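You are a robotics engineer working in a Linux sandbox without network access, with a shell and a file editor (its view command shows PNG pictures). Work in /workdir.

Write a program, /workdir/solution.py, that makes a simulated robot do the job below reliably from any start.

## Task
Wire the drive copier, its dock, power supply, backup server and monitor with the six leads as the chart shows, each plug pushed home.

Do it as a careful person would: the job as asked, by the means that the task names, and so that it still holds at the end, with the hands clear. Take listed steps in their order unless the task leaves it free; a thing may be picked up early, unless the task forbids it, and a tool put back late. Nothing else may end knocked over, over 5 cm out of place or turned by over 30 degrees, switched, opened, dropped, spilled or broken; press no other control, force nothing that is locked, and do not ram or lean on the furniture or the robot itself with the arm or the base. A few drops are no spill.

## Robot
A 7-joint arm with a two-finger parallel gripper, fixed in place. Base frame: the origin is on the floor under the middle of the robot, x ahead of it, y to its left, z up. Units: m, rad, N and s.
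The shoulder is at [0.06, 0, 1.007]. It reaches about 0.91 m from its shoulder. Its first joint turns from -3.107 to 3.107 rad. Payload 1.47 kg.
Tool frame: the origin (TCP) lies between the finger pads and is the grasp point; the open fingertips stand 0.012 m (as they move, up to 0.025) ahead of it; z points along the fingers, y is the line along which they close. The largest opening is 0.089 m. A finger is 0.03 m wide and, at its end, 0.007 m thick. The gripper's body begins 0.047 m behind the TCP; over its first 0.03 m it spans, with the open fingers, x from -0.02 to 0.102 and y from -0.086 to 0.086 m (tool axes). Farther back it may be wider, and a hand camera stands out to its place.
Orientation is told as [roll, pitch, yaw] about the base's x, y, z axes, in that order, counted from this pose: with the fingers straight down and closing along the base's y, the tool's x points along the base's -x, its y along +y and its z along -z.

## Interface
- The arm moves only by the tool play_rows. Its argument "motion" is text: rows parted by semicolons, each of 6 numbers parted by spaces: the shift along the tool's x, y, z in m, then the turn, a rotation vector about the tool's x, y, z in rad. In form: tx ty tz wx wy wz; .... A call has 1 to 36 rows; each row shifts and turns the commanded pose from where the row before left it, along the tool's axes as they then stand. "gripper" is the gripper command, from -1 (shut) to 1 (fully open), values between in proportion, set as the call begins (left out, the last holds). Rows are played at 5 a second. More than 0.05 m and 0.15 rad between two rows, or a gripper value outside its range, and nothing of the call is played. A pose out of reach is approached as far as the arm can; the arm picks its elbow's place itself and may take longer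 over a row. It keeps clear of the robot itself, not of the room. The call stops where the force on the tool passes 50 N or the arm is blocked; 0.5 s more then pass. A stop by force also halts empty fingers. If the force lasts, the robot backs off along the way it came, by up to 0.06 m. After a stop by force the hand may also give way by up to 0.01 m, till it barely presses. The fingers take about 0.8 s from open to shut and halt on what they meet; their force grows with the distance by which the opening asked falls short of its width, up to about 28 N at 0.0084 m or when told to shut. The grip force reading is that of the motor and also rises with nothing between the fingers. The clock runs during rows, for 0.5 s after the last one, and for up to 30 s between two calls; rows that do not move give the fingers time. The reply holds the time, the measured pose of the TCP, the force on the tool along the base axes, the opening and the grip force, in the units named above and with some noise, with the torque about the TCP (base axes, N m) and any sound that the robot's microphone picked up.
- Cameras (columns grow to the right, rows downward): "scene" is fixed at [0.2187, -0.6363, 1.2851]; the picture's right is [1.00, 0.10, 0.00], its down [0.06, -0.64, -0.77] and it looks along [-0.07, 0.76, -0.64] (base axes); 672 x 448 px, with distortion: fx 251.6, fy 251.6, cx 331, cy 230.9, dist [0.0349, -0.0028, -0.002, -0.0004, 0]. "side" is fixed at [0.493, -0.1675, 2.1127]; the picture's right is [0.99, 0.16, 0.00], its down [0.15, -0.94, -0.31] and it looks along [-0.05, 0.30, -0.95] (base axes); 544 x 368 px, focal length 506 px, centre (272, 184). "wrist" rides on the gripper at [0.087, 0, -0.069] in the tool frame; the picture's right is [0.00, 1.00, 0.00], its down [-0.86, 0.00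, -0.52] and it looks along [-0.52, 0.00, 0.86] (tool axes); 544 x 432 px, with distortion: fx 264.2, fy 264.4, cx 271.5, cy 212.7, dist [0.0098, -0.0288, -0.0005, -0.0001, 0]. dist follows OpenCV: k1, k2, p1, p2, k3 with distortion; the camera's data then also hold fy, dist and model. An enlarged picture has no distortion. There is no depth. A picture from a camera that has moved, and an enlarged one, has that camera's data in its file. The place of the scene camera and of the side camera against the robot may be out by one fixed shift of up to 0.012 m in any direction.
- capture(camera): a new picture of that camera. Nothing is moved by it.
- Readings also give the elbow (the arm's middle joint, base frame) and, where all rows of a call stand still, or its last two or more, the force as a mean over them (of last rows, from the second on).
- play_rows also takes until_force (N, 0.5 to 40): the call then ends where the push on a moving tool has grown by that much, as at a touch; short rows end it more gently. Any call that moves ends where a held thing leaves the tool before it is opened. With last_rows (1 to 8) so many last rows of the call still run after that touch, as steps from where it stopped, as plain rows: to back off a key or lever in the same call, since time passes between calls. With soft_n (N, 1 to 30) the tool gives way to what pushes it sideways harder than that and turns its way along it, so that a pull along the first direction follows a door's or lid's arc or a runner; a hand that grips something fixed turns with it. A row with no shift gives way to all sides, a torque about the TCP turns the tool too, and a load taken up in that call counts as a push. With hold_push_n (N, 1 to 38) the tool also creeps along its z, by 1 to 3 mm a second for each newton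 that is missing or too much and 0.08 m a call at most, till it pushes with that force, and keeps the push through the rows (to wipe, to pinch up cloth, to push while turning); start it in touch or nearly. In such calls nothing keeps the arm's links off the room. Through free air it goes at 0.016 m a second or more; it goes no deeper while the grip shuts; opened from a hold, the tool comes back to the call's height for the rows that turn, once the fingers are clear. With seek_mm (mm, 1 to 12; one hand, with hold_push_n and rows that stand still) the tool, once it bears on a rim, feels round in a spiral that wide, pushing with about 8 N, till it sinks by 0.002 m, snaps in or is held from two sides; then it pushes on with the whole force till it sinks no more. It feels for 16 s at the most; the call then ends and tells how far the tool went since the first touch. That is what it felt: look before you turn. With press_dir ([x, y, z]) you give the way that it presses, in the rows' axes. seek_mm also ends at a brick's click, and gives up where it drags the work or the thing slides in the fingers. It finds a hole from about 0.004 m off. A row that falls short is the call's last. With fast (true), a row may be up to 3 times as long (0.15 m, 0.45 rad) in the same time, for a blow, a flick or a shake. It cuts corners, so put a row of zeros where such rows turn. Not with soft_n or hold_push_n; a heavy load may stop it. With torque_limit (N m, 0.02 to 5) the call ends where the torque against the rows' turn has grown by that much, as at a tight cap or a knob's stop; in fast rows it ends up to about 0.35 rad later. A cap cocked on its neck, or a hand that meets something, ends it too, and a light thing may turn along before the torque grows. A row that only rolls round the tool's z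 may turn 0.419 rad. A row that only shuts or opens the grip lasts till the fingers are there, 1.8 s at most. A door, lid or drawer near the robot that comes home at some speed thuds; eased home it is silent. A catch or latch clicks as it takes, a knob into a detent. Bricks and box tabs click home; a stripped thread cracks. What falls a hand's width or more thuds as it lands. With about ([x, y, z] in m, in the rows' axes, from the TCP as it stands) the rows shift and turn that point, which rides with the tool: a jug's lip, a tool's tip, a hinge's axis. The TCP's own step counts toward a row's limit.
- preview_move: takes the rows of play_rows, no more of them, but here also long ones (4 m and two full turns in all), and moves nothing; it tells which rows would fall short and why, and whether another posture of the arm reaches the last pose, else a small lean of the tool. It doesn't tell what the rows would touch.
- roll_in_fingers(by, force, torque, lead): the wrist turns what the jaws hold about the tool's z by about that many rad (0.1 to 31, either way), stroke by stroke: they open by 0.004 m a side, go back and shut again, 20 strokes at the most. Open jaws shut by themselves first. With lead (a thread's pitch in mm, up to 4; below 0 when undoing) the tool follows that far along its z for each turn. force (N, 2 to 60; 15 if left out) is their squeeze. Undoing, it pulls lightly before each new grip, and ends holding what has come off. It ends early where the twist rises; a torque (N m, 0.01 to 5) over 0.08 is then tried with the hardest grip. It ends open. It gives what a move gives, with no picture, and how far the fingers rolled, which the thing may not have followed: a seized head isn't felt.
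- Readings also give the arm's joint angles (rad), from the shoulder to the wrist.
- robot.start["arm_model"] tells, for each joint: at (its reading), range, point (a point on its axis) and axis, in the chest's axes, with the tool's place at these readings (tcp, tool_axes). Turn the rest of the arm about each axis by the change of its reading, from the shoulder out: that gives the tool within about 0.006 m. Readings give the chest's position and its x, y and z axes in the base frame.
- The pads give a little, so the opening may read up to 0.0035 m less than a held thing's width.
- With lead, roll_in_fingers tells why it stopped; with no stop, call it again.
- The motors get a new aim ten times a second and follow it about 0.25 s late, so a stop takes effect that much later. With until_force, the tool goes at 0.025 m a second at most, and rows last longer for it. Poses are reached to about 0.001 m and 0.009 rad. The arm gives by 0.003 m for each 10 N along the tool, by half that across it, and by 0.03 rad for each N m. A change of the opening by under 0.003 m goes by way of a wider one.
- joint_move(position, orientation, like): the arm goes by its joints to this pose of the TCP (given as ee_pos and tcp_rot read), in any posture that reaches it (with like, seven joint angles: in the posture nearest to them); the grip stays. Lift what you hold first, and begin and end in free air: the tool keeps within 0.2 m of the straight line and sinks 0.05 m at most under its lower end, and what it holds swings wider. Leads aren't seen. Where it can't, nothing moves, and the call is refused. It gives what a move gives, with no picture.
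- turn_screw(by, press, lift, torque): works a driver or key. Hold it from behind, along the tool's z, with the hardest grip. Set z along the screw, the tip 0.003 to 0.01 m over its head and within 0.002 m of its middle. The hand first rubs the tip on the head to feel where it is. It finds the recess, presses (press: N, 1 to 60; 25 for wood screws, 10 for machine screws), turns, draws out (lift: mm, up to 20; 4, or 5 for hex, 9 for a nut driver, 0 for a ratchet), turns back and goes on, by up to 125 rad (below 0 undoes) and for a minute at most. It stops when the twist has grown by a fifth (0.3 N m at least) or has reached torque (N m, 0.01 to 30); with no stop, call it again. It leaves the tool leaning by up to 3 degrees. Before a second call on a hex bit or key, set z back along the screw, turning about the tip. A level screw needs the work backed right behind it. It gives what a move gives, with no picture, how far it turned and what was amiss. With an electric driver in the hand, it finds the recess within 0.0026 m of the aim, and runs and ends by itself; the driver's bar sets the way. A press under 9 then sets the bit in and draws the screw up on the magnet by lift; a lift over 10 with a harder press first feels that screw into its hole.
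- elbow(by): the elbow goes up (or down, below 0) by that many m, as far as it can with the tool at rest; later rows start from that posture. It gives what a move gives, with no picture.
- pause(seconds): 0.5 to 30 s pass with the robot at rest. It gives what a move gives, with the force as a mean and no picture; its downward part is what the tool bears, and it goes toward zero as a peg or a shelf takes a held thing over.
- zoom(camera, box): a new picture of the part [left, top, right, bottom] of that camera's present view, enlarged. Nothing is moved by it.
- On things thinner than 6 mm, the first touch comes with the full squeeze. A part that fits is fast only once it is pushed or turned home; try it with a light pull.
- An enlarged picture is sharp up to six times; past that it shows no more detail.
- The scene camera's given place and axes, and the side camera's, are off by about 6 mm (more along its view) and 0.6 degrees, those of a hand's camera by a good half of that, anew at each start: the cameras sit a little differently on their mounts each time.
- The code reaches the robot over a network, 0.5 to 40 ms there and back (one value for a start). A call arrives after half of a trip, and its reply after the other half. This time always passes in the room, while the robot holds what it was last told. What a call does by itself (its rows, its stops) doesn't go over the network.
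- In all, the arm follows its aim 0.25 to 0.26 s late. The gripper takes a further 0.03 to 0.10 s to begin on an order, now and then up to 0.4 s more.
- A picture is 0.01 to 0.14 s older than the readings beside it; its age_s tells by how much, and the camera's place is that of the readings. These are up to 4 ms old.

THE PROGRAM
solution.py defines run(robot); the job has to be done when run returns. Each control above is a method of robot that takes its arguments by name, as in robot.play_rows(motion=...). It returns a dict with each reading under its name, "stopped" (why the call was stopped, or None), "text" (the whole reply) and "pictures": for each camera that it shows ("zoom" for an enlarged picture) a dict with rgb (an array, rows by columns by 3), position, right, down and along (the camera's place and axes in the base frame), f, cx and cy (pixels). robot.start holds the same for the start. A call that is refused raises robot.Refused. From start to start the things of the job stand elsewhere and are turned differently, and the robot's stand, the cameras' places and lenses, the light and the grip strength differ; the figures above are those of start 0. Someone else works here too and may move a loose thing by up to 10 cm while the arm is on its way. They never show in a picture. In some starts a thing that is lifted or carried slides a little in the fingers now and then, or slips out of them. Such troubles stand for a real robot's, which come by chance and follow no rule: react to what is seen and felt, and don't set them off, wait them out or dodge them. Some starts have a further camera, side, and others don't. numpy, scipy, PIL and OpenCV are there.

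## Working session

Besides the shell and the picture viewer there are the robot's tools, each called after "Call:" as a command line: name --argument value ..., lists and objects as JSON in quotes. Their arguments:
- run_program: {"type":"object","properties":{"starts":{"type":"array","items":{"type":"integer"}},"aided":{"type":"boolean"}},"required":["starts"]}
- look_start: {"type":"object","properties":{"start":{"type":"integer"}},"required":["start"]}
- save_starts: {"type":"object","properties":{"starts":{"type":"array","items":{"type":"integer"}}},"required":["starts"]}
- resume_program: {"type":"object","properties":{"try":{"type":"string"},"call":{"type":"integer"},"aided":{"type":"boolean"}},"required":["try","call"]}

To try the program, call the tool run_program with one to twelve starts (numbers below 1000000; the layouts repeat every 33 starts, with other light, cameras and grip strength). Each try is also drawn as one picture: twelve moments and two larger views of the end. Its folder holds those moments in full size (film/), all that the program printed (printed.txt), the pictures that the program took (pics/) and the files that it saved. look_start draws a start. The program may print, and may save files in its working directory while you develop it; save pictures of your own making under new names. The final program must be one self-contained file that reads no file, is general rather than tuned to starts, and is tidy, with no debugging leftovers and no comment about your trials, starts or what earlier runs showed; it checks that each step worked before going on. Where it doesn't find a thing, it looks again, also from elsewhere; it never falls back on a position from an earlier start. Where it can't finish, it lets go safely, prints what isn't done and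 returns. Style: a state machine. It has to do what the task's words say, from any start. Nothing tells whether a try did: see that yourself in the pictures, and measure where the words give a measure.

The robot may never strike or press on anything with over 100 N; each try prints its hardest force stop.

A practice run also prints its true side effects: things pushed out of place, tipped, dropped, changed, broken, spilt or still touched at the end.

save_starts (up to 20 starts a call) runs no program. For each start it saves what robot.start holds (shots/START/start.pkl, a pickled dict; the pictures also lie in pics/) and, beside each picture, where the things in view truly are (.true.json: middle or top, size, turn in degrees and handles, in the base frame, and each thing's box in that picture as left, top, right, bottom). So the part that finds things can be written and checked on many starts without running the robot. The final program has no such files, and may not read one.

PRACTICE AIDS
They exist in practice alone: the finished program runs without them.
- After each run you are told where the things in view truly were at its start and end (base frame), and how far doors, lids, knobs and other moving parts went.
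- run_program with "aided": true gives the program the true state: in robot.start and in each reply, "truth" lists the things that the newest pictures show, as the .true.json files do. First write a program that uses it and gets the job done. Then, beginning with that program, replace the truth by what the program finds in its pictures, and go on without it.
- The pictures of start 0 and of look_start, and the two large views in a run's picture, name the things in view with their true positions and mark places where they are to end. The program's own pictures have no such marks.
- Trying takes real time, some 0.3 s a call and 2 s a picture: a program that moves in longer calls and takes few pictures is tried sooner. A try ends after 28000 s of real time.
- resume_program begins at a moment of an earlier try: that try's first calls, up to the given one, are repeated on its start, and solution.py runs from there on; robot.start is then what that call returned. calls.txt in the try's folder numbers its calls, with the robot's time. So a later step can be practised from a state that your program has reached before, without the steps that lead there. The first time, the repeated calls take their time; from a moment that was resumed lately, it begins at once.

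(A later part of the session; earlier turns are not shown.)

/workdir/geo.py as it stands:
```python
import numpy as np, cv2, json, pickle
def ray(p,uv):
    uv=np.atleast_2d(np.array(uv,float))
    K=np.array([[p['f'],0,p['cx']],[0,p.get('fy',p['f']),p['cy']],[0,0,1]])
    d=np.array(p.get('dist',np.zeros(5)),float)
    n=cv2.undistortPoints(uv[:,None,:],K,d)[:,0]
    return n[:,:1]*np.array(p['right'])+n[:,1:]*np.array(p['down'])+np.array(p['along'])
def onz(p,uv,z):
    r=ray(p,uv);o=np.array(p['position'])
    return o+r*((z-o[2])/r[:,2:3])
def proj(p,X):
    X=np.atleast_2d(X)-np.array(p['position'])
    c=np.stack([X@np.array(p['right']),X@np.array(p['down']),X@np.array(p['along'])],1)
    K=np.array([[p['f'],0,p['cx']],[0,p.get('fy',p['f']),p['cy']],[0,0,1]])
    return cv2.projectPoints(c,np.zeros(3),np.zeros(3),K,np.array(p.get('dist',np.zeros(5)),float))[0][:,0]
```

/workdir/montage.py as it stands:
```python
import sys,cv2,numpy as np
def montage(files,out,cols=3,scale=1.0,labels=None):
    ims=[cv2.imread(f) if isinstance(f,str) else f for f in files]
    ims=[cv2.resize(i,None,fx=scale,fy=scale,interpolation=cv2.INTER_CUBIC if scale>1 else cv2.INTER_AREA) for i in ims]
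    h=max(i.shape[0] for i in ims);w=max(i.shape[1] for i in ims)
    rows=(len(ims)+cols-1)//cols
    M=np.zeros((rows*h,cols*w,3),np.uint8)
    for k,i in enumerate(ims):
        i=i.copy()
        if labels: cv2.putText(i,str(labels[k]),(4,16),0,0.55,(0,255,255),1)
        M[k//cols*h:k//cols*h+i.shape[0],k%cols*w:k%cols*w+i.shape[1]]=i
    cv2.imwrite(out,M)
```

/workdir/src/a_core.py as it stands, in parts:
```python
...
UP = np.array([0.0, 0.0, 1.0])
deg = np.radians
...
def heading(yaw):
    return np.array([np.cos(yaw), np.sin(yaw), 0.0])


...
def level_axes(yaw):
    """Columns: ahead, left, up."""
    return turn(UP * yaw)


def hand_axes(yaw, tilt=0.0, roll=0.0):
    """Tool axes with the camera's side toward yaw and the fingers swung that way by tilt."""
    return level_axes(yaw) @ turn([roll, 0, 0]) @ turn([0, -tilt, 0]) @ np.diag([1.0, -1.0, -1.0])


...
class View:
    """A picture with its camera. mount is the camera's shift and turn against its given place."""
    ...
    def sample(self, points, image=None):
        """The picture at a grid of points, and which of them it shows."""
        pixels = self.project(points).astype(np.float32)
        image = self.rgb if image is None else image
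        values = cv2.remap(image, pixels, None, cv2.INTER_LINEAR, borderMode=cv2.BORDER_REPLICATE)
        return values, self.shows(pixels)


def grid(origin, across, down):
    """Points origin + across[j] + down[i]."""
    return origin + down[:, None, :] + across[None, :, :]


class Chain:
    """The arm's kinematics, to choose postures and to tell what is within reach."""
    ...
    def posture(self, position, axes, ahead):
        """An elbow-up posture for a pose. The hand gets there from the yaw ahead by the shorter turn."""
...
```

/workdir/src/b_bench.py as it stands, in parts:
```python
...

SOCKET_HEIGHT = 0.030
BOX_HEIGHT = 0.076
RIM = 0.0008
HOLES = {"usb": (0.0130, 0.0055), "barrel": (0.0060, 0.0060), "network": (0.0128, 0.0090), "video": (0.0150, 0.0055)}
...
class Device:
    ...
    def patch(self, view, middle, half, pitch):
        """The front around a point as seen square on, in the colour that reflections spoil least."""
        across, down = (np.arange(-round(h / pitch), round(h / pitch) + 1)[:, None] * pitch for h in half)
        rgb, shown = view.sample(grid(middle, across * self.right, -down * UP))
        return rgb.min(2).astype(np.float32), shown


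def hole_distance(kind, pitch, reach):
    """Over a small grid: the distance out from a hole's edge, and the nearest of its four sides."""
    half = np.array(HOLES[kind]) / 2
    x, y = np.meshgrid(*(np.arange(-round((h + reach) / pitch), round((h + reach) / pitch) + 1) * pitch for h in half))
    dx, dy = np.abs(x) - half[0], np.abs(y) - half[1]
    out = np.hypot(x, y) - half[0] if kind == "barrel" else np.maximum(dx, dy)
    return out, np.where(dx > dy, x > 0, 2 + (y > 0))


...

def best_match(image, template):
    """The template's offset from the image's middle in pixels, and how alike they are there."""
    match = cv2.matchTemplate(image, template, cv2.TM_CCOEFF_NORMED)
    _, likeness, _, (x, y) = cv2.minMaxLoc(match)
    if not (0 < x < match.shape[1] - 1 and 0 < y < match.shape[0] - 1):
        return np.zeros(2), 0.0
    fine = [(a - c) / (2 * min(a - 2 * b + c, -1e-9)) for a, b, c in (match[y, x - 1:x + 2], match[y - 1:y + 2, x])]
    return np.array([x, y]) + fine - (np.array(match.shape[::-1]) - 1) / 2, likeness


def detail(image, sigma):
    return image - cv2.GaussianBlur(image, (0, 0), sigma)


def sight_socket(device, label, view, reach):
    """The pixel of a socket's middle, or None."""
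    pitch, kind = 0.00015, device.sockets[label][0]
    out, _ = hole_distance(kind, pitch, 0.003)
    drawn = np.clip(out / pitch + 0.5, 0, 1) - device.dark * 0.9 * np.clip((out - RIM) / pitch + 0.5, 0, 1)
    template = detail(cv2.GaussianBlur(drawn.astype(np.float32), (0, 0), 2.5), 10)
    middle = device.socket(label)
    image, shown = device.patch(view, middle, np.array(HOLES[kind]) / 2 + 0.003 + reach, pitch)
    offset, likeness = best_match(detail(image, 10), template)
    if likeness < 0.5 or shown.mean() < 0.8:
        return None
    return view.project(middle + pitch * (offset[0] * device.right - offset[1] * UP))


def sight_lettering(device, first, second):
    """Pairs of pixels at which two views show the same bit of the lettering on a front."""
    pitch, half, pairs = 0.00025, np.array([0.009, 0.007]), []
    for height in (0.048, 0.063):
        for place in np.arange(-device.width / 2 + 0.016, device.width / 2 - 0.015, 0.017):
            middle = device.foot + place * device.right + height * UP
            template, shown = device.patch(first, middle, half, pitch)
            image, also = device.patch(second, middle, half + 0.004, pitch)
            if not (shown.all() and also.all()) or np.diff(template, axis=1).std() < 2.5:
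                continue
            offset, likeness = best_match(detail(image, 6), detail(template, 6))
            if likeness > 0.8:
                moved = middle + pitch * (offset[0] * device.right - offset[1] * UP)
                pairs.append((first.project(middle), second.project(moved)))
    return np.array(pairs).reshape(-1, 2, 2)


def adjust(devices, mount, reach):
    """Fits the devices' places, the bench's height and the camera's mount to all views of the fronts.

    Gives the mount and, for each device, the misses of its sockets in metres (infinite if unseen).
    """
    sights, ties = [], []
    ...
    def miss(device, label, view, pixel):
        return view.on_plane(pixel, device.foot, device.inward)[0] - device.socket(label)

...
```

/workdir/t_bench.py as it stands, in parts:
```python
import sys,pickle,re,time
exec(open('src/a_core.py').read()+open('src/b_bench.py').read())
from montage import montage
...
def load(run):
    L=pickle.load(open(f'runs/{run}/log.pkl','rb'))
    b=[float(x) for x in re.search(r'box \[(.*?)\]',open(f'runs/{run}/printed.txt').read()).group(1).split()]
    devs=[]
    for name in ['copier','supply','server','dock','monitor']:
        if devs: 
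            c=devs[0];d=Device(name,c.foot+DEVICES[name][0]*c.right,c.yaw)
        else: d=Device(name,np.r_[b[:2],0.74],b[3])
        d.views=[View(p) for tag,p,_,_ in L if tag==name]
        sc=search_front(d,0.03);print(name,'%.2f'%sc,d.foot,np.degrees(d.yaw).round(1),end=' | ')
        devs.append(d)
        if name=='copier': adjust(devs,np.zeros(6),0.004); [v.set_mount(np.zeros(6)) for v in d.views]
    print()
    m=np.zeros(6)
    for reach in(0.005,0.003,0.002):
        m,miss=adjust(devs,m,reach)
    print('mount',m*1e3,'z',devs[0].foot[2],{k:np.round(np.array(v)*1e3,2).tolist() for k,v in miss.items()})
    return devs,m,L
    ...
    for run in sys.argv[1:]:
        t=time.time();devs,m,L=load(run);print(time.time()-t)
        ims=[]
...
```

View /workdir/v/a.png

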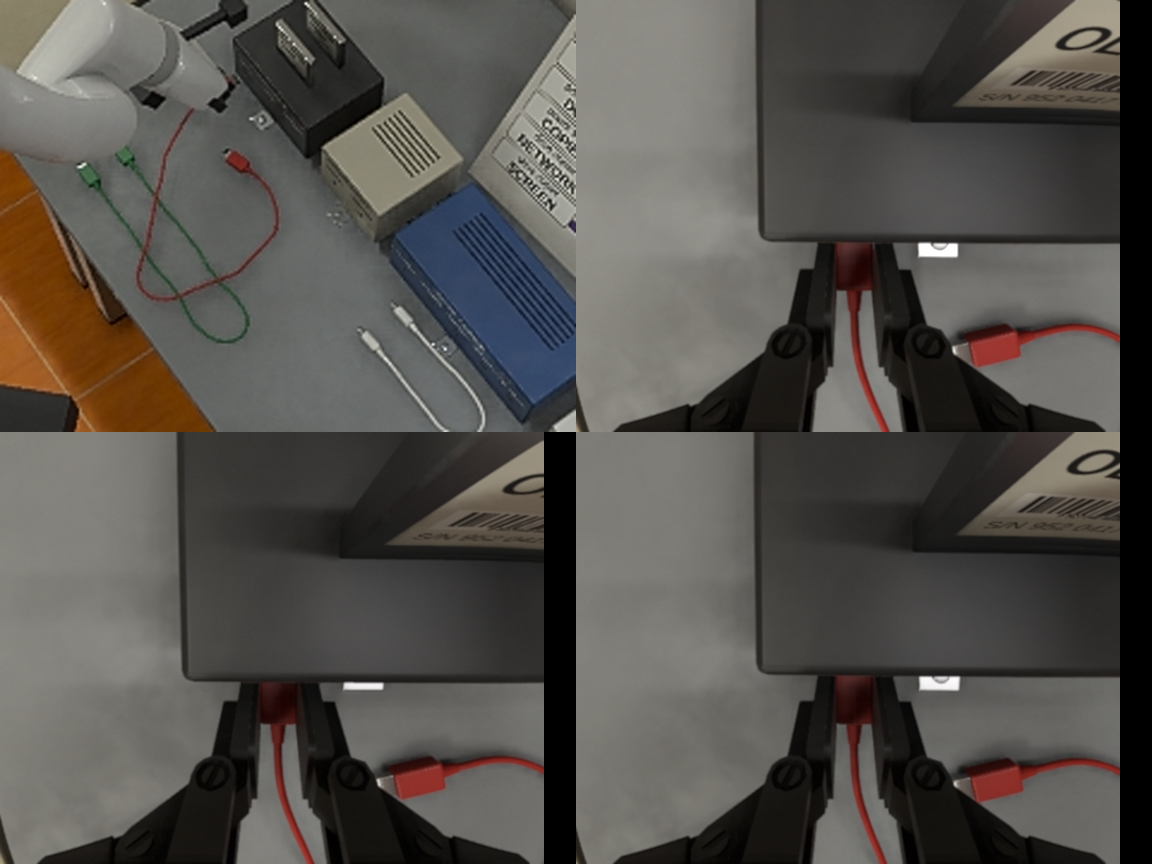

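```bash
cd /workdir; python3 - <<'E'
s=open('src/b_bench.py').read()
s=s.replace("SOCKET_HEIGHT = 0.030","SOCKET_HEIGHT = 0.034")
a=s.index("def hole_distance");b=s.index("def best_match")
new='''def detail(image, sigma):
    return image - cv2.GaussianBlur(image, (0, 0), sigma)


def socket_template(kind, dark, pitch):
    """A socket as it looks square on: a dark hole in a light rim."""
    half = np.array(HOLES[kind]) / 2
    x, y = np.meshgrid(*(np.arange(-round((h + 0.003) / pitch), round((h + 0.003) / pitch) + 1) * pitch for h in half))
    out = np.hypot(x, y) - half[0] if kind == "barrel" else np.maximum(np.abs(x) - half[0], np.abs(y) - half[1])
    drawn = np.clip(out / pitch + 0.5, 0, 1) - dark * 0.9 * np.clip((out - RIM) / pitch + 0.5, 0, 1)
    return detail(cv2.GaussianBlur(drawn.astype(np.float32), (0, 0), 0.0004 / pitch), 0.0015 / pitch)


def search_front(device, reach, swing):
    """Moves the device, by up to reach and swing, to where its sockets show best in its views.

    Gives their mean likeness there.
    """
    pitch, half = 0.0004, np.array([device.width / 2 + 2 * reach, 0.015 + 1.5 * reach])
    middle = device.foot + SOCKET_HEIGHT * UP
    steps = np.arange(-reach, reach + 0.001, 0.002)
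    across, depth, rise, yaw = (a.ravel()[:, None] for a in np.meshgrid(
        steps, steps, np.arange(-0.008, 0.009, 0.002), np.arange(-swing, swing + 0.001, deg(1.5))))
    shifts = across * device.right + depth * device.inward + rise * UP
    total = 0.0
    for view in device.views:
        image = detail(device.patch(view, middle, half, pitch)[0], 0.0015 / pitch)
        for kind, place in device.sockets.values():
            template = socket_template(kind, device.dark, pitch)
            likeness = cv2.matchTemplate(image, template, cv2.TM_CCOEFF_NORMED)
            likeness = cv2.GaussianBlur(cv2.dilate(np.maximum(likeness, 0), np.ones((13, 13))), (0, 0), 2)
            rays = middle - view.origin + shifts + place * (np.cos(yaw) * device.right + np.sin(yaw) * device.inward)
            seen = rays * ((middle - view.origin) @ device.inward / (rays @ device.inward))[:, None]
            seen += view.origin - middle
            rows, columns = (np.clip(along / pitch + size / 2, 0, size - 1).astype(int)
                             for along, size in zip((-seen[:, 2], seen @ device.right), likeness.shape))
            total = total + likeness[rows, columns]
    best = np.argmax(total)
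    device.foot, device.yaw = device.foot + shifts[best], device.yaw + yaw[best, 0]
    return total[best] / len(device.views) / len(device.sockets)


'''
s=s[:a]+new+s[b:]
s=s.replace('''def detail(image, sigma):
    return image - cv2.GaussianBlur(image, (0, 0), sigma)


def sight_socket''','def sight_socket')
s=s.replace('''    out, _ = hole_distance(kind, pitch, 0.003)
    drawn = np.clip(out / pitch + 0.5, 0, 1) - device.dark * 0.9 * np.clip((out - RIM) / pitch + 0.5, 0, 1)
    template = detail(cv2.GaussianBlur(drawn.astype(np.float32), (0, 0), 2.5), 10)
''','')
s=s.replace("best_match(detail(image, 10), template)","best_match(detail(image, 0.0015 / pitch), socket_template(kind, device.dark, pitch))")
s=s.replace("for height in (0.048, 0.063)","for height in (0.052, 0.067)")
open('src/b_bench.py','w').write(s)
t=open('t_bench.py').read()
t=t.replace("sc=search_front(d,0.03);print(name,'%.2f'%sc,d.foot,np.degrees(d.yaw).round(1),end=' | ')","sc=search_front(d,0.03,deg(9) if name=='copier' else 0);print(name,'%.2f'%sc,end=' | ')")
t=t.replace("    print()\n","")
t=t.replace("""    print('mount',m*1e3,'z',devs[0].foot[2],{k:np.round(np.array(v)*1e3,2).tolist() for k,v in miss.items()})""","""    c=devs[0]
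    print('mount',np.round(m*1e3,1),'z %.4f'%devs[0].foot[2],'maxmiss',[round(max(v)*1e3,1) for k,v in miss.items()])
    print('    yaw %.2f'%np.degrees(c.yaw),'dyaw',np.round([np.degrees(d.yaw-c.yaw) for d in devs[1:]],1),'u',np.round([(d.foot-c.foot)@c.right*1e3 for d in devs[1:]],1),'n',np.round([(d.foot-c.foot)@c.inward*1e3 for d in devs[1:]],1),'box err',np.round((np.r_[b[:3]]-c.foot)@level_axes(c.yaw)*1e3),np.round(np.degrees(b[3]-c.yaw),1))""")
t=t.replace(";print(time.time()-t)","")
open('t_bench.py','w').write(t)
E
export OMP_NUM_THREADS=1 OPENBLAS_NUM_THREADS=1; time python3 t_bench.py $(ls runs | grep 006_) | sed 's/np.float64//g'
```

```text
copier 0.70 | supply 0.85 | server 0.75 | dock 0.85 | monitor 0.86 | mount [-3.7  2.   7.9 -6.8  1.9 -1.3] z 0.7400 maxmiss [(0.3), (0.2), (0.2), (0.2), (0.3)]
    yaw 44.89 dyaw [0.  0.1 0.1 0.3] u [-214.8  210.3 -379.8  365.4] n [-0.4  0.5 -0.7  0.8] box err [8. 3. 6.] -2.9
copier 0.79 | supply 0.89 | server 0.94 | dock 0.90 | monitor 0.94 | mount [ 2.6  0.9  0.3  4.   5.8 -5. ] z 0.7405 maxmiss [(0.2), (0.2), (0.1), (0.2), (0.3)]
    yaw -0.04 dyaw [-0.  -0.2  0.1  0.8] u [-215.1  210.  -380.3  365.2] n [ 0.1  0.5 -0.1  1.1] box err [4. 8. 1.] -2.7
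copier 0.80 | supply 0.85 | server 0.91 | dock 0.87 | monitor 0.90 | mount [ 2.5 -1.7  0.  -7.7 -5.6  0.9] z 0.7398 maxmiss [(0.2), (0.1), (0.1), (0.3), (0.4)]
    yaw 0.00 dyaw [-0.  -0.6  0.   1. ] u [-215.1  210.1 -380.3  364.4] n [-0.3 -0.1 -0.2  0.2] box err [3. 4. 4.] -1.8
copier 0.63 | supply 0.97 | server 0.91 | dock 0.78 | monitor 0.93 | mount [ 3.7  1.2 -0.2 -5.9 -8.3 -7.1] z 0.7407 maxmiss [(0.2), (0.4), (0.2), (0.2), (0.3)]
    yaw 0.65 dyaw [-0.  -0.2  0.  -0.2] u [-215.2  209.8 -379.7  364.8] n [ 2.6 -2.3  4.3 -4. ] box err [11.  3. -4.] -4.9
copier 0.67 | supply 0.89 | server 0.78 | dock 0.90 | monitor 0.79 | mount [-0.4 -3.6  4.1  3.5  4.1  2.1] z 0.7413 maxmiss [(0.4), (0.1), (0.5), (0.1), (0.7)]
    yaw 44.94 dyaw [-0.1 -0.2 -0.   0.9] u [-215.4  209.8 -380.4  364.6] n [-0.  -0.4 -0.5  1.9] box err [-2. 11.  2.] -4.4
copier 0.54 | supply 0.87 | server 0.90 | dock 0.88 | monitor 0.92 | mount [-2.7  1.9  2.7 -1.7  1.7 -1.6] z 0.7404 maxmiss [(0.2), (0.4), (0.3), (0.3), (0.5)]
    yaw -0.21 dyaw [ 0.1 -0.2  0.2  0.6] u [-215.2  210.2 -380.5  365.1] n [-0.3  1.3 -0.9  3. ] box err [ 3.  7. -2.] -6.5
copier 0.87 | supply 0.79 | server 0.69 | dock 0.88 | monitor 0.89 | mount [ 4.8 -0.  -9.1  4.1 -0.3 -1.5] z 0.7395 maxmiss [(0.2), (0.5), (0.2), (0.1), (0.1)]
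    yaw 45.40 dyaw [-0.1  0.1 -0.   0. ] u [-214.8  210.2 -379.8  365.3] n [ 1.2 -1.6  2.2 -2.7] box err [ 4.  5. -5.] 0.2
copier 0.76 | supply 0.94 | server 0.88 | dock 0.90 | monitor 0.87 | mount [  2.6   1.6   4.5   6.1 -12.2  -6.5] z 0.7397 maxmiss [(0.1), (0.2), (0.1), (0.3), (0.2)]
    yaw 45.57 dyaw [-0.1  0.2 -0.   0.4] u [-215.   210.  -379.9  364.8] n [ 1.2 -2.1  3.1 -3.2] box err [3. 4. 4.] -3.0
copier 0.71 | supply 0.89 | server 0.88 | dock 0.91 | monitor 0.88 | mount [ 2.6  1.1  0.2  1.3 -0.   3.5] z 0.7402 maxmiss [(0.2), (0.2), (0.1), (0.2), (0.1)]
    yaw 44.97 dyaw [ 0.   0.  -0.   0.5] u [-215.   210.  -380.1  365.1] n [-0.4  0.2 -0.4  0.5] box err [ 8.  6. -1.] -2.8
copier 0.73 | supply 0.89 | server 0.87 | dock 0.83 | monitor 0.88 | mount [ 1.7  1.5 -4.1  2.7  0.8 -2.8] z 0.7419 maxmiss [(0.3), (0.3), (0.6), (0.4), (0.4)]
    yaw 45.44 dyaw [-0.2 -0.3 -0.   0.4] u [-215.4  209.8 -380.3  364.9] n [ 1.6 -1.9  2.4 -2.1] box err [ 2.  7. -1.] -3.9
real	0m28.671s
user	0m27.312s
sys	0m1.433s
```

```bash
cd /workdir; export OMP_NUM_THREADS=1 OPENBLAS_NUM_THREADS=1; cat > /tmp/q.py <<'E'
exec(open('t_bench.py').read().split("if __name__")[0])
import io,contextlib
rows={}
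for s in (0,1,2,3,4,10,15,25,27,30):
    with contextlib.redirect_stdout(io.StringIO()): devs,m,L=load(f'006_start{s}')
    st=pickle.load(open(f'shots/{s}/start.pkl','rb')); ch=Chain(st)
    c=devs[0]; yaw=deg(round(np.degrees(c.yaw)/45)*45); n=heading(yaw);u=heading(yaw-np.pi/2)
    rows[s]=(c.foot,yaw,m)
    print(s,'shoulder u,n,z',np.round([(ch.shoulder-c.foot)@u,(ch.shoulder-c.foot)@n,ch.shoulder[2]-0.74],3))
    for name,du in (('mon',0.345),('srv',0.21),('old',-0.43)):
        out=[]
        for t in (0,15,30,40,50,60,70,80):
            R=hand_axes(yaw,deg(t)); 
            S=c.foot+du*u+0.034*UP
            fwd=0.0245*np.sin(deg(t))+0.015*np.cos(deg(t)); h=0.0245*np.cos(deg(t))+0.015*np.sin(deg(t))-0.004
            p=S-(fwd+0.002)*n+h*UP
            q=ch.posture(p,R,yaw)
            if q is None: out.append('%d:--'%t)
            else: out.append('%d:%.2f'%(t,q[3]))
        print('   ',name,*out)
pickle.dump(rows,open('rows.pkl','wb'))
E
python3 /tmp/q.py; python3 -c "
import pickle,numpy as np
L=pickle.load(open('/workdir/layouts.pkl','rb'));print(type(L));print(list(L.items())[:2] if isinstance(L,dict) else L[:2])"; cat layouts.py | head -40
```

```text
0 shoulder u,n,z [-0.133 -0.635  0.267]
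    mon 0:-- 15:-- 30:1.10 40:1.26 50:1.34 60:1.37 70:1.37 80:1.33
    srv 0:0.87 15:1.38 30:1.65 40:1.75 50:1.80 60:1.84 70:1.90 80:1.74
    old 0:1.09 15:1.52 30:1.77 40:1.87 50:1.93 60:1.97 70:1.83 80:1.87
1 shoulder u,n,z [-0.276 -0.467  0.267]
    mon 0:-- 15:-- 30:0.96 40:1.09 50:1.16 60:1.18 70:1.16 80:1.10
    srv 0:1.28 15:1.56 30:1.73 40:1.79 50:1.81 60:1.80 70:1.78 80:1.75
    old 0:2.22 15:2.45 30:2.48 40:2.39 50:2.50 60:2.60 70:2.67 80:2.70
2 shoulder u,n,z [-0.283 -0.535  0.267]
    mon 0:-- 15:-- 30:-- 40:0.55 50:0.79 60:0.86 70:0.85 80:0.74
    srv 0:0.73 15:1.25 30:1.49 40:1.58 50:1.62 60:1.63 70:1.61 80:1.57
    old 0:1.95 15:2.23 30:2.40 40:2.48 50:2.54 60:2.56 70:2.55 80:2.35
3 shoulder u,n,z [-0.282 -0.585  0.267]
    mon 0:-- 15:-- 30:-- 40:-- 50:-- 60:-- 70:-- 80:--
    srv 0:-- 15:0.93 30:1.29 40:1.41 50:1.47 60:1.49 70:1.47 80:1.44
    old 0:1.73 15:2.03 30:2.23 40:2.32 50:2.38 60:2.40 70:2.38 80:2.28
4 shoulder u,n,z [-0.184 -0.636  0.267]
    mon 0:-- 15:-- 30:0.56 40:0.92 50:1.06 60:1.11 70:1.11 80:1.07
    srv 0:-- 15:1.17 30:1.48 40:1.59 50:1.65 60:1.67 70:1.68 80:1.59
    old 0:1.25 15:1.64 30:1.88 40:1.98 50:2.04 60:2.08 70:2.10 80:--
10 shoulder u,n,z [-0.326 -0.468  0.267]
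    mon 0:-- 15:-- 30:-- 40:-- 50:0.58 60:0.67 70:0.64 80:--
    srv 0:0.94 15:1.31 30:1.51 40:1.58 50:1.61 60:1.62 70:1.59 80:1.55
    old 0:2.27 15:2.51 30:2.63 40:2.73 50:2.78 60:2.80 70:2.76 80:2.58
15 shoulder u,n,z [-0.326 -0.468  0.267]
    mon 0:-- 15:-- 30:-- 40:-- 50:0.59 60:0.67 70:0.64 80:--
    srv 0:0.94 15:1.31 30:1.51 40:1.58 50:1.61 60:1.62 70:1.60 80:1.55
    old 0:2.27 15:2.51 30:2.62 40:2.73 50:2.78 60:2.80 70:2.77 80:2.58
25 shoulder u,n,z [-0.276 -0.468  0.267]
    mon 0:-- 15:-- 30:0.96 40:1.09 50:1.16 60:1.18 70:1.16 80:1.10
    srv 0:1.28 15:1.56 30:1.73 40:1.79 50:1.81 60:1.80 70:1.78 80:1.75
    old 0:2.21 15:2.45 30:2.48 40:2.38 50:2.50 60:2.60 70:2.67 80:2.69
27 shoulder u,n,z [-0.033 -0.636  0.267]
    mon 0:-- 15:1.24 30:1.54 40:1.64 50:1.70 60:1.72 70:1.74 80:1.63
    srv 0:1.26 15:1.65 30:1.89 40:1.98 50:2.04 60:2.09 70:2.10 80:--
    old 0:-- 15:1.15 30:1.47 40:1.58 50:1.64 60:1.66 70:1.66 80:1.57
30 shoulder u,n,z [-0.233 -0.586  0.267]
    mon 0:-- 15:-- 30:-- 40:0.84 50:0.98 60:1.03 70:1.03 80:0.98
    srv 0:0.60 15:1.24 30:1.51 40:1.61 50:1.65 60:1.66 70:1.64 80:1.60
    old 0:1.65 15:1.96 30:2.16 40:2.24 50:2.30 60:2.34 70:2.34 80:--
<class 'dict'>
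[(0, array([0.60399726, 0.37064251, 0.78241597])), (1, array([ 0.54153754, -0.27646305,  0.03643586]))]
from geo import *
from scipy.optimize import minimize
def blue(rgb):
    h=cv2.cvtColor(cv2.GaussianBlur(rgb,(0,0),0.8),cv2.COLOR_RGB2HSV).astype(int)
    return ((h[...,0]>100)&(h[...,0]<120)&(h[...,1]>90)&(h[...,2]>25)).astype(np.uint8)
def boxpts(x,w=0.255,d=0.11,h=0.076):
    n=np.array([np.cos(x[2]),np.sin(x[2]),0]);u=np.array([n[1],-n[0],0])
    return np.array([np.r_[x[:2],.74]+a*u*w/2+b*d*n+[0,0,c*h] for a in(-1,1) for b in(0,1) for c in(0,1)])
out={}
for s in range(33):
    d=pickle.load(open(f'shots/{s}/start.pkl','rb'));p=d['pictures']['side']
    m=blue(p['rgb']);m=cv2.morphologyEx(m,cv2.MORPH_CLOSE,np.ones((5,5)))
    k,lab,st,ce=cv2.connectedComponentsWithStats(m)
    best=None
    for i in range(1,k):
        c=onz(p,ce[i],0.79)[0]
        if np.linalg.norm(c[:2])<1.0 and (best is None or st[i,4]>st[best,4]): best=i
    m=(lab==best);c=onz(p,ce[best],0.79)[0]
    def cost(x):
        uv=proj(p,boxpts(x));M=np.zeros(m.shape,np.uint8)
        cv2.fillConvexPoly(M,cv2.convexHull((uv*16).astype(np.int32)),255,cv2.LINE_AA,4)
        M=M/255.
        return -(M*m).sum()/(M.sum()+m.sum()-(M*m).sum())
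    R=[]
    for y in np.radians([-45,0,45,90]):
        x0=np.r_[c[0]-.055*np.cos(y),c[1]-.055*np.sin(y),y]
        R.append(minimize(cost,x0,method='Nelder-Mead',options=dict(initial_simplex=x0+np.r_[np.zeros((1,3)),np.diag([.02,.02,.2])])))
    r=min([r for r in R if r.x[0]*np.cos(r.x[2])+r.x[1]*np.sin(r.x[2])>0.3],key=lambda r:r.fun);x=r.x
    n=np.array([np.cos(x[2]),np.sin(x[2])]);u=np.array([n[1],-n[0]])
    sh=np.array([.06,0])-x[:2]
    T={}
    for cam in ['scene','side','wrist']:
        for t in json.load(open(f'shots/{s}/pics/000_{cam}.true.json'))['things']:
            if 'plug' in t['name']: T[(t['name'],tuple(t['centre']))]=t
    txt=''
    for col in ['red','green','white','black','yellow']:
        P=np.array([t['centre'][:2] for t in T.values() if col in t['name']]).mean(0)-x[:2]
        yaw=[t['yaw'] for t in T.values() if col in t['name']][0]
        txt+=' %s(%.2f,%.2f,%d)'%(col[0],P@u,P@n,(yaw-np.degrees(x[2])+90)%180-90)
    print(s,np.round(x[:2],3),'yaw %.1f iou %.2f'%(np.degrees(x[2]),-r.fun),'shoulder u %.3f n %.3f'%(sh@u,sh@n),txt,np.round(d['joint angles'],1))
```

```bash
cd /workdir; export OMP_NUM_THREADS=1 OPENBLAS_NUM_THREADS=1; cat > /tmp/q.py <<'E'
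exec(open('t_bench.py').read().split("if __name__")[0])
import io,contextlib
with contextlib.redirect_stdout(io.StringIO()): devs,m,L=load('006_start0')
c=devs[0]
# draw boxes on the overview
ims=[]
v=View(L[0][1],m)
for name in ('copier','dock','monitor'):
    d=[d for d in devs if d.name==name][0]
    for view in d.views[:1]:
        pitch=0.0004
        a=np.arange(-0.15,0.15,pitch)[:,None]; b=np.arange(-0.01,0.11,pitch)[:,None]
        im,_=view.sample(grid(d.foot+0.1*UP,a*d.right,-b*UP)); im=im.copy()
        for k in range(-15,16): cv2.line(im,(int((k*0.01+0.15)/pitch),0),(int((k*0.01+0.15)/pitch),6 if k%5 else 14),(255,255,0),1)
        for k in range(0,11): cv2.line(im,(0,int((0.11-k*0.01)/pitch)),(8 if k%5 else 750,int((0.11-k*0.01)/pitch)),(255,255,0),1)
        ims.append(im[...,::-1])
pitch=0.0004
a=np.arange(-0.15,0.15,pitch)[:,None]; b=np.arange(-0.01,0.15,pitch)[:,None]
im,_=v.sample(grid(c.foot+0.075*UP+0.13*c.inward,a*c.right,-b*c.inward)); im=im.copy()
for k in range(-15,16): cv2.line(im,(int((k*0.01+0.15)/pitch),0),(int((k*0.01+0.15)/pitch),6 if k%5 else 14),(255,255,0),1)
for k in range(0,14): cv2.line(im,(0,int((0.14-k*0.01)/pitch)),(8 if k%5 else 750,int((0.14-k*0.01)/pitch)),(255,255,0),1)
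ims.append(im[...,::-1]); ims.append(v.rgb[...,::-1])
montage(ims,'v/a.png',2)
E
python3 /tmp/q.py
```

```text
(no output)
```

View /workdir/v/a.png

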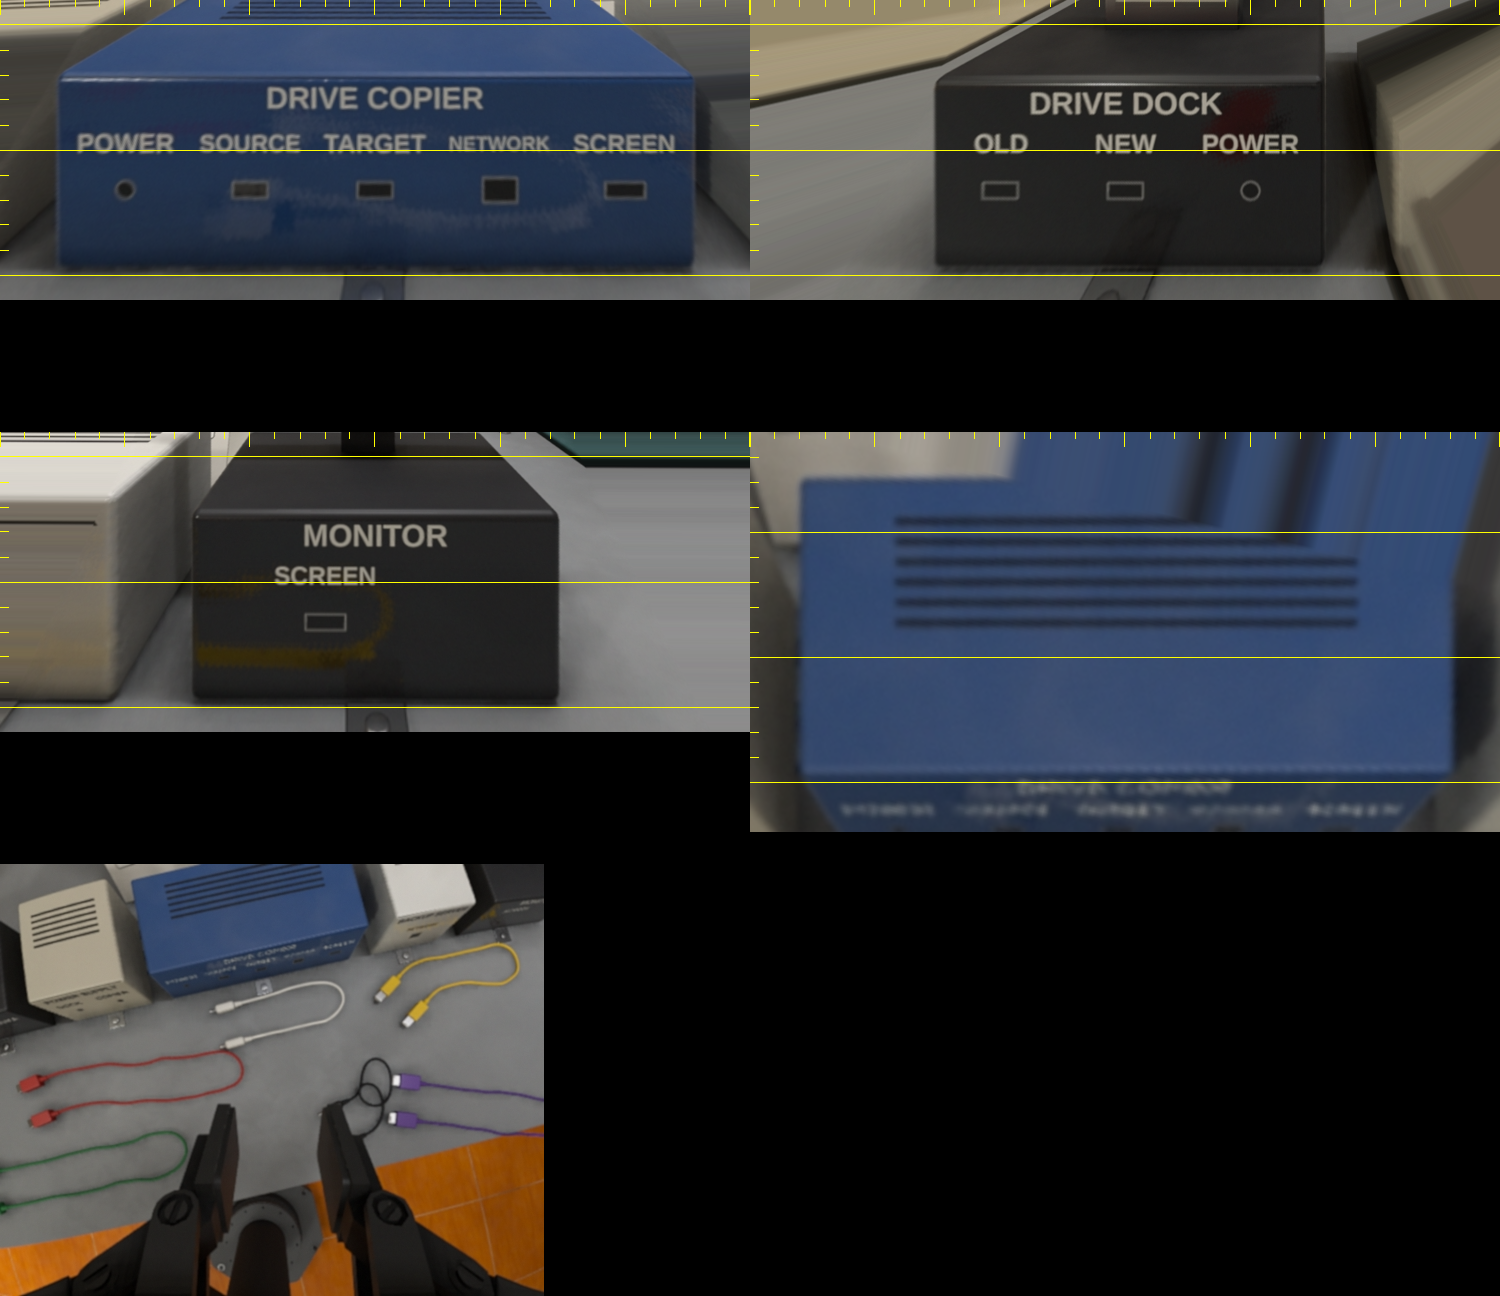

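```bash
cd /workdir; python3 - <<'E'
import pickle,json
d=pickle.load(open('shots/0/start.pkl','rb'))
print({k:(v if k not in('pictures','text','arm_model') else '...') for k,v in d.items()})
print(d['arm_model'])
E
cat runs/003_start0/printed.txt | cut -c1-400 | head -40
```

```text
{'stopped': None, 'text': '...', 'time': 0.0, 'ee_pos': [0.3817, 0.0877, 1.0914], 'tcp_rot': [0.0, 0.0, 0.0], 'force': [0.4, -0.4, 0.2], 'ft_torque': [0.02, -0.02, 0.01], 'width': 0.0889, 'grip_force': 0.1, 'joint angles': [1.175, -0.653, -0.625, 2.126, -0.363, 1.571, -2.489], 'elbow': [0.0304, -0.1444, 1.2675], 'chest position': [0.0001, -0.0, 1.0071], 'chest axes': [[1.0, 0.0, 0.0], [0.0, 1.0, 0.0], [0.0, 0.0, 1.0]], 'pictures': '...', 'arm_model': '...'}
{'at': [1.17408, -0.65258, -0.62483, 2.12546, -0.3632, 1.57115, -2.48797], 'range': [[-3.05433, 3.05433], [-2.02458, 2.05949], [-3.05433, 3.05433], [-0.05236, 3.15905], [-3.05433, 3.05433], [-1.65806, 3.10669], [-3.05433, 3.05433]], 'point': [[0.06, 0.0, 0.0], [0.06, 0.0, 0.0], [-0.0087, -0.1641, 0.2328], [0.0327, -0.1448, 0.2586], [0.3213, 0.0416, 0.3312], [0.3213, 0.0416, 0.3312], [0.3816, 0.0878, 0.2342]], 'axis': [[0.0, 0.0, 1.0], [-0.9223, 0.3864, 0.0], [-0.2346, -0.5601, 0.7945], [-0.5685, 0.742, 0.3553], [0.7939, 0.6081, 0.0003], [-0.6081, 0.7939, 0.0], [0.0, 0.0, -1.0]], 'slides': [False, False, False, False, False, False, False], 'tcp': [0.3816, 0.0878, 0.0844], 'tool_axes': [[-1.0, 0.0, 0.0], [0.0, 1.0, 0.0], [0.0, 0.0, -1.0]]}
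go [0.5072 0.2415 1.04  ] err mm [ 0.46  0.56 -0.3 ] [-0.0009 -0.     -0.003 ] None [] 2.3 [0.2, -0.2, -0.3] 0.0889 1.59
time: 2.3
ee_pos: [0.5077, 0.2421, 1.0397]
tcp_rot: [0.0, -0.3, 0.799]
force: [0.2, -0.2, -0.3]
ft_torque: [0.01, 0.04, -0.01]
width: 0.0889
grip_force: 0.1
joint angles: [1.944, -0.532, -1.255, 2.021, -0.543, 1.037, -3.065]
elbow: [0.1548, -0.1064, 1.2666]
joints allow a turn about the tool's z of: [6.283, -0.349]
chest position: [0.0002, -0.0, 1.0071]
chest axes: [[1.0, 0.0, 0.0], [0.0, 1.0, 0.0], [0.0, 0.0, 1.0]]
chart ['wrist'] (432, 544, 3) {'position': array([0.4362, 0.1671, 1.0806]), 'right': array([-0.7159,  0.6983,  0.0013]), 'down': array([0.4655, 0.4758, 0.7463]), 'along': array([ 0.5205,  0.5349, -0.6656]), 'f': 264.2, 'cx': 271.5, 'cy': 212.7, 'fy': 264.4, 'dist': array([ 0.0098, -0.0288, -0.0005, -0.0001,  0.    ]), 'model': 'radial', 'age_s': 0.034} 'taken' 1.25
chartz ['zoom'] (435, 544, 3) {'position': array([0.4362, 0.167 , 1.0806]), 'right': array([-0.7159,  0.6983,  0.0015]), 'down': array([0.4655, 0.4755, 0.7465]), 'along': array([ 0.5205,  0.5351, -0.6655]), 'f': 518.1, 'cx': 270.8, 'cy': -5.1, 'age_s': 0.041} '1.96 times; it has an f, cx and cy of its own' 0.69
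go [0.2774 0.5786 0.87  ] err mm [ 33.18 -49.96  25.3 ] [ 0.0008  0.041  -0.0018] None [] 5.2 [0.3, 0.6, -0.3] 0.0889 2.66
dev0 ['wrist'] (432, 544, 3) {'position': array([0.2338, 0.4489, 0.9086]), 'right': array([-7.148e-01,  6.994e-01,  1.000e-04]), 'down': array([0.3173, 0.3241, 0.8913]), 'along': array([ 0.6232,  0.6371, -0.4536]), 'f': 264.2, 'cx': 271.5, 'cy': 212.7, 'fy': 264.4, 'dist': array([ 0.0098, -0.0288, -0.0005, -0.0001,  0.    ]), 'model': 'radial', 'age_s': 0.044} 'taken' 1.89
devz0 ['zoom'] (435, 544, 3) {'position': array([0.2338, 0.4489, 0.9086]), 'right': array([-0.7148,  0.6994,  0.    ]), 'down': array([0.3171, 0.3242, 0.8913]), 'along': array([ 0.6233,  0.6371, -0.4535]), 'f': 523.1, 'cx': 270.9, 'cy': 386.9, 'age_s': 0.041} '1.98 times; it has an f, cx and cy of its own' 0.75
go [0.3846 0.4736 0.87  ] err mm [-1.49 -0.01  0.  ] [ 0.0002  0.007  -0.0026] None [] 6.4 [-0.2, 0.0, 0.1] 0.0889 1.02
dev1 ['wrist'] (432, 544, 3) {'position': array([0.3064, 0.3936, 0.8791]), 'right': array([-7.156e-01,  6.985e-01,  6.000e-04]), 'down': array([0.294 , 0.3006, 0.9073]), 'along': array([ 0.6335,  0.6494, -0.4205]), 'f': 264.2, 'cx': 271.5, 'cy': 212.7, 'fy': 264.4, 'dist': array([ 0.0098, -0.0288, -0.0005, -0.0001,  0.    ]), 'model': 'radial', 'age_s': 0.034} 'taken' 1.14
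devz1 ['zoom'] (435, 544, 3) {'position': array([0.3064, 0.3936, 0.8791]), 'right': array([-7.152e-01,  6.989e-01,  3.000e-04]), 'down': array([0.2941, 0.3006, 0.9073]), 'along': array([ 0.6339,  0.649 , -0.4205]), 'f': 523.1, 'cx': 270.9, 'cy': 386.9, 'age_s': 0.041} '1.98 times; it has an f, cx and cy of its own' 0.7
go [0.4775 0.3827 0.87  ] err mm [ 1.73 -2.45 -0.6 ] [-0.0011 -0.      0.0057] None [] 7.8 [-0.5, -0.1, -0.2] 0.0889 0.97
dev2 ['wrist'] (432, 544, 3) {'position': array([0.402 , 0.3006, 0.8781]), 'right': array([-0.7109,  0.7032,  0.0062]), 'down': array([0.2962, 0.2914, 0.9096]), 'along': array([ 0.6378,  0.6485, -0.4154]), 'f': 264.2, 'cx': 271.5, 'cy': 212.7, 'fy': 264.4, 'dist': array([ 0.0098, -0.0288, -0.0005, -0.0001,  0.    ]), 'model': 'radial', 'age_s': 0.034} 'taken' 1.08
devz2 ['zoom'] (435, 544, 3) {'position': array([0.4021, 0.3006, 0.8781]), 'right': array([-0.7107,  0.7035,  0.0061]), 'down': array([0.2963, 0.2914, 0.9095]), 'along': array([ 0.6381,  0.6481, -0.4155]), 'f': 523.1, 'cx': 270.9, 'cy': 386.9, 'age_s': 0.031} '1.98 times; it has an f, cx and cy of its own' 0.66
go [0.5489 0.3127 0.87  ] err mm [-0.62  1.71 -0.6 ] [ 0.0009 -0.006  -0.0001] None [] 9.0 [-0.2, -0.1, 0.4] 0.0889 0.89
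dev3 ['wrist'] (432, 544, 3) {'position': array([0.4715, 0.2344, 0.8774]), 'right': array([-7.132e-01,  7.010e-01,  2.000e-04]), 'down': array([0.2872, 0.2919, 0.9123]), 'along': array([ 0.6395,  0.6507, -0.4095]), 'f': 264.2, 'cx': 271.5, 'cy': 212.7, 'fy': 264.4, 'dist': array([ 0.0098, -0.0288, -0.0005, -0.0001,  0.    ]), 'model': 'radial', 'age_s': 0.024} 'taken' 0.93
devz3 ['zoom'] (435, 544, 3) {'position': array([0.4717, 0.2339, 0.8774]), 'right': array([-7.123e-01,  7.019e-01, -2.000e-04]), 'down': array([0.2872, 0.2917, 0.9124]), 'along': array([ 0.6405,  0.6498, -0.4094]), 'f': 523.1, 'cx': 270.9, 'cy': 386.9, 'age_s': 0.03} '1.98 times; it has an f, cx and cy of its own' 0.65
go [0.7061 0.1588 0.87  ] err mm [-3.9   1.94 -0.8 ] [-0.0001  0.005  -0.0001] None [] 10.9 [0.8, -0.1, -0.1] 0.0889 1.42
dev4 ['wrist'] (432, 544, 3) {'position': array([0.6252, 0.0812, 0.8784]), 'right': array([-0.7138,  0.7004,  0.002 ]), 'down': array([0.295 , 0.2981, 0.9078]), 'along': array([ 0.6352,  0.6485, -0.4194]), 'f': 264.2, 'cx': 271.5, 'cy': 212.7, 'fy': 264.4, 'dist': array([ 0.0098, -0.0288, -0.0005, -0.0001,  0.    ]), 'model': 'radial', 'age_s': 0.04} 'taken' 1.58
devz4 ['zoom'] (435, 544, 3) {'position': array([0.6252, 0.0815, 0.8784]), 'right': array([-0.7141,  0.7002,  0.0016]), 'down': array([0.2947, 0.2984, 0.9078]), 'along': array([ 0.6351,  0.6487, -0.4194]), 'f': 523.1, 'cx': 270.9, 'cy': 386.9, 'age_s': 0.037} '1.98 times; it has an f, cx and cy of its own' 0.67
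go [0.8097 0.0573 0.87  ] err mm [-107.3   103.49   -0.7 ] [ 0.0008  0.005  -0.0018] None [] 11.7 [0.5, -0.5, -0.7] 0.0889 0.63
dev5 ['wrist'] (432, 544, 3) {'position': array([0.6254, 0.0812, 0.8785]), 'right': array([-7.138e-01,  7.004e-01,  2.000e-04]), 'down': array([0.2941, 0.2995, 0.9076]), 'along': array([ 0.6356,  0.6479, -0.4198]), 'f': 264.2, 'cx': 271.5, 'cy': 212.7, 'fy': 264.4, 'dist': array([ 0.0098, -0.0288, -0.0005, -0.0001,  0.    ]), 'model': 'radial', 'age_s': 0.03} 'taken' 0.8
devz5 ['zoom'] (435, 544, 3) {'position': array([0.6254, 0.0812, 0.8785]), 'right': array([-7.139e-01,  7.004e-01,  2.000e-04]), 'down': array([0.2941, 0.2995, 0.9076]), 'along': array([ 0.6355,  0.6479, -0.4198]), 'f': 523.1, 'cx': 270.9, 'cy': 386.9, 'age_s': 0.037} '1.98 times; it has an f, cx and cy of its own' 0.7
go [0.5072 0.2415 0.94  ] err mm [ 0.46  1.06 -0.2 ] [ 0.003  -0.005   0.0029] None [] 13.5 [0.0, 0.8, 0.9] 0.0889 1.26
go [0.681 0.171 0.86 ] err mm [-144.4   60.3   65.7] [-7.0000e-04 -8.2000e-03  1.7906e+00] None [] 14.9 [0.1, 0.1, -0.3] 0.0889 1.17
yellow ['wrist'] (432, 544, 3) {'position': array([0.5027, 0.1507, 0.9953]), 'right': array([-0.9159,  0.4014,  0.0066]), 'down': array([0.3464, 0.7817, 0.5186]), 'along': array([ 0.203 ,  0.4773, -0.855 ]), 'f': 264.2, 'cx': 271.5, 'cy': 212.7, 'fy': 264.4, 'dist': array([ 0.0098, -0.0288, -0.0005, -0.0001,  0.    ]), 'model': 'radial', 'age_s': 0.033} 'taken' 1.1
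yellowz ['zoom'] (435, 544, 3) {'position': array([0.5027, 0.1507, 0.9955]), 'right': array([-0.9158,  0.4017,  0.006 ]), 'down': array([0.3465, 0.7819, 0.5183]), 'along': array([ 0.2035,  0.4767, -0.8552]), 'f': 703.9, 'cx': 270.5, 'cy': 408.6, 'age_s': 0.04} '2.66 times; it has an f, cx and cy of its own' 0.75
go [0.563 0.095 0.86 ] err mm [-26.4 136.3  66.2] [-0.0019 -0.0009  0.8501] None [] 15.7 [-0.3, -0.3, -0.3] 0.0889 0.73
purple ['wrist'] (432, 544, 3) {'position': array([0.5023, 0.1511, 0.996 ]), 'right': array([-0.9154,  0.4025,  0.0041]), 'down': array([0.3465, 0.7827, 0.517 ]), 'along': array([ 0.2048,  0.4746, -0.856 ]), 'f': 264.2, 'cx': 271.5, 'cy': 212.7, 'fy': 264.4, 'dist': array([ 0.0098, -0.0288, -0.0005, -0.0001,  0.    ]), 'model': 'radial', 'age_s': 0.033} 'taken' 1.08
purplez ['zoom'] (435, 544, 3) {'position': array([0.5023, 0.1511, 0.996 ]), 'right': array([-0.9154,  0.4025,  0.0041]), 'down': array([0.3465, 0.7827, 0.517 ]), 'along': array([ 0.2048,  0.4746, -0.856 ]), 'f': 703.9, 'cx': 270.5, 'cy': 408.6, 'age_s': 0.03} '2.66 times; it has an f, cx and cy of its own' 0.68
```

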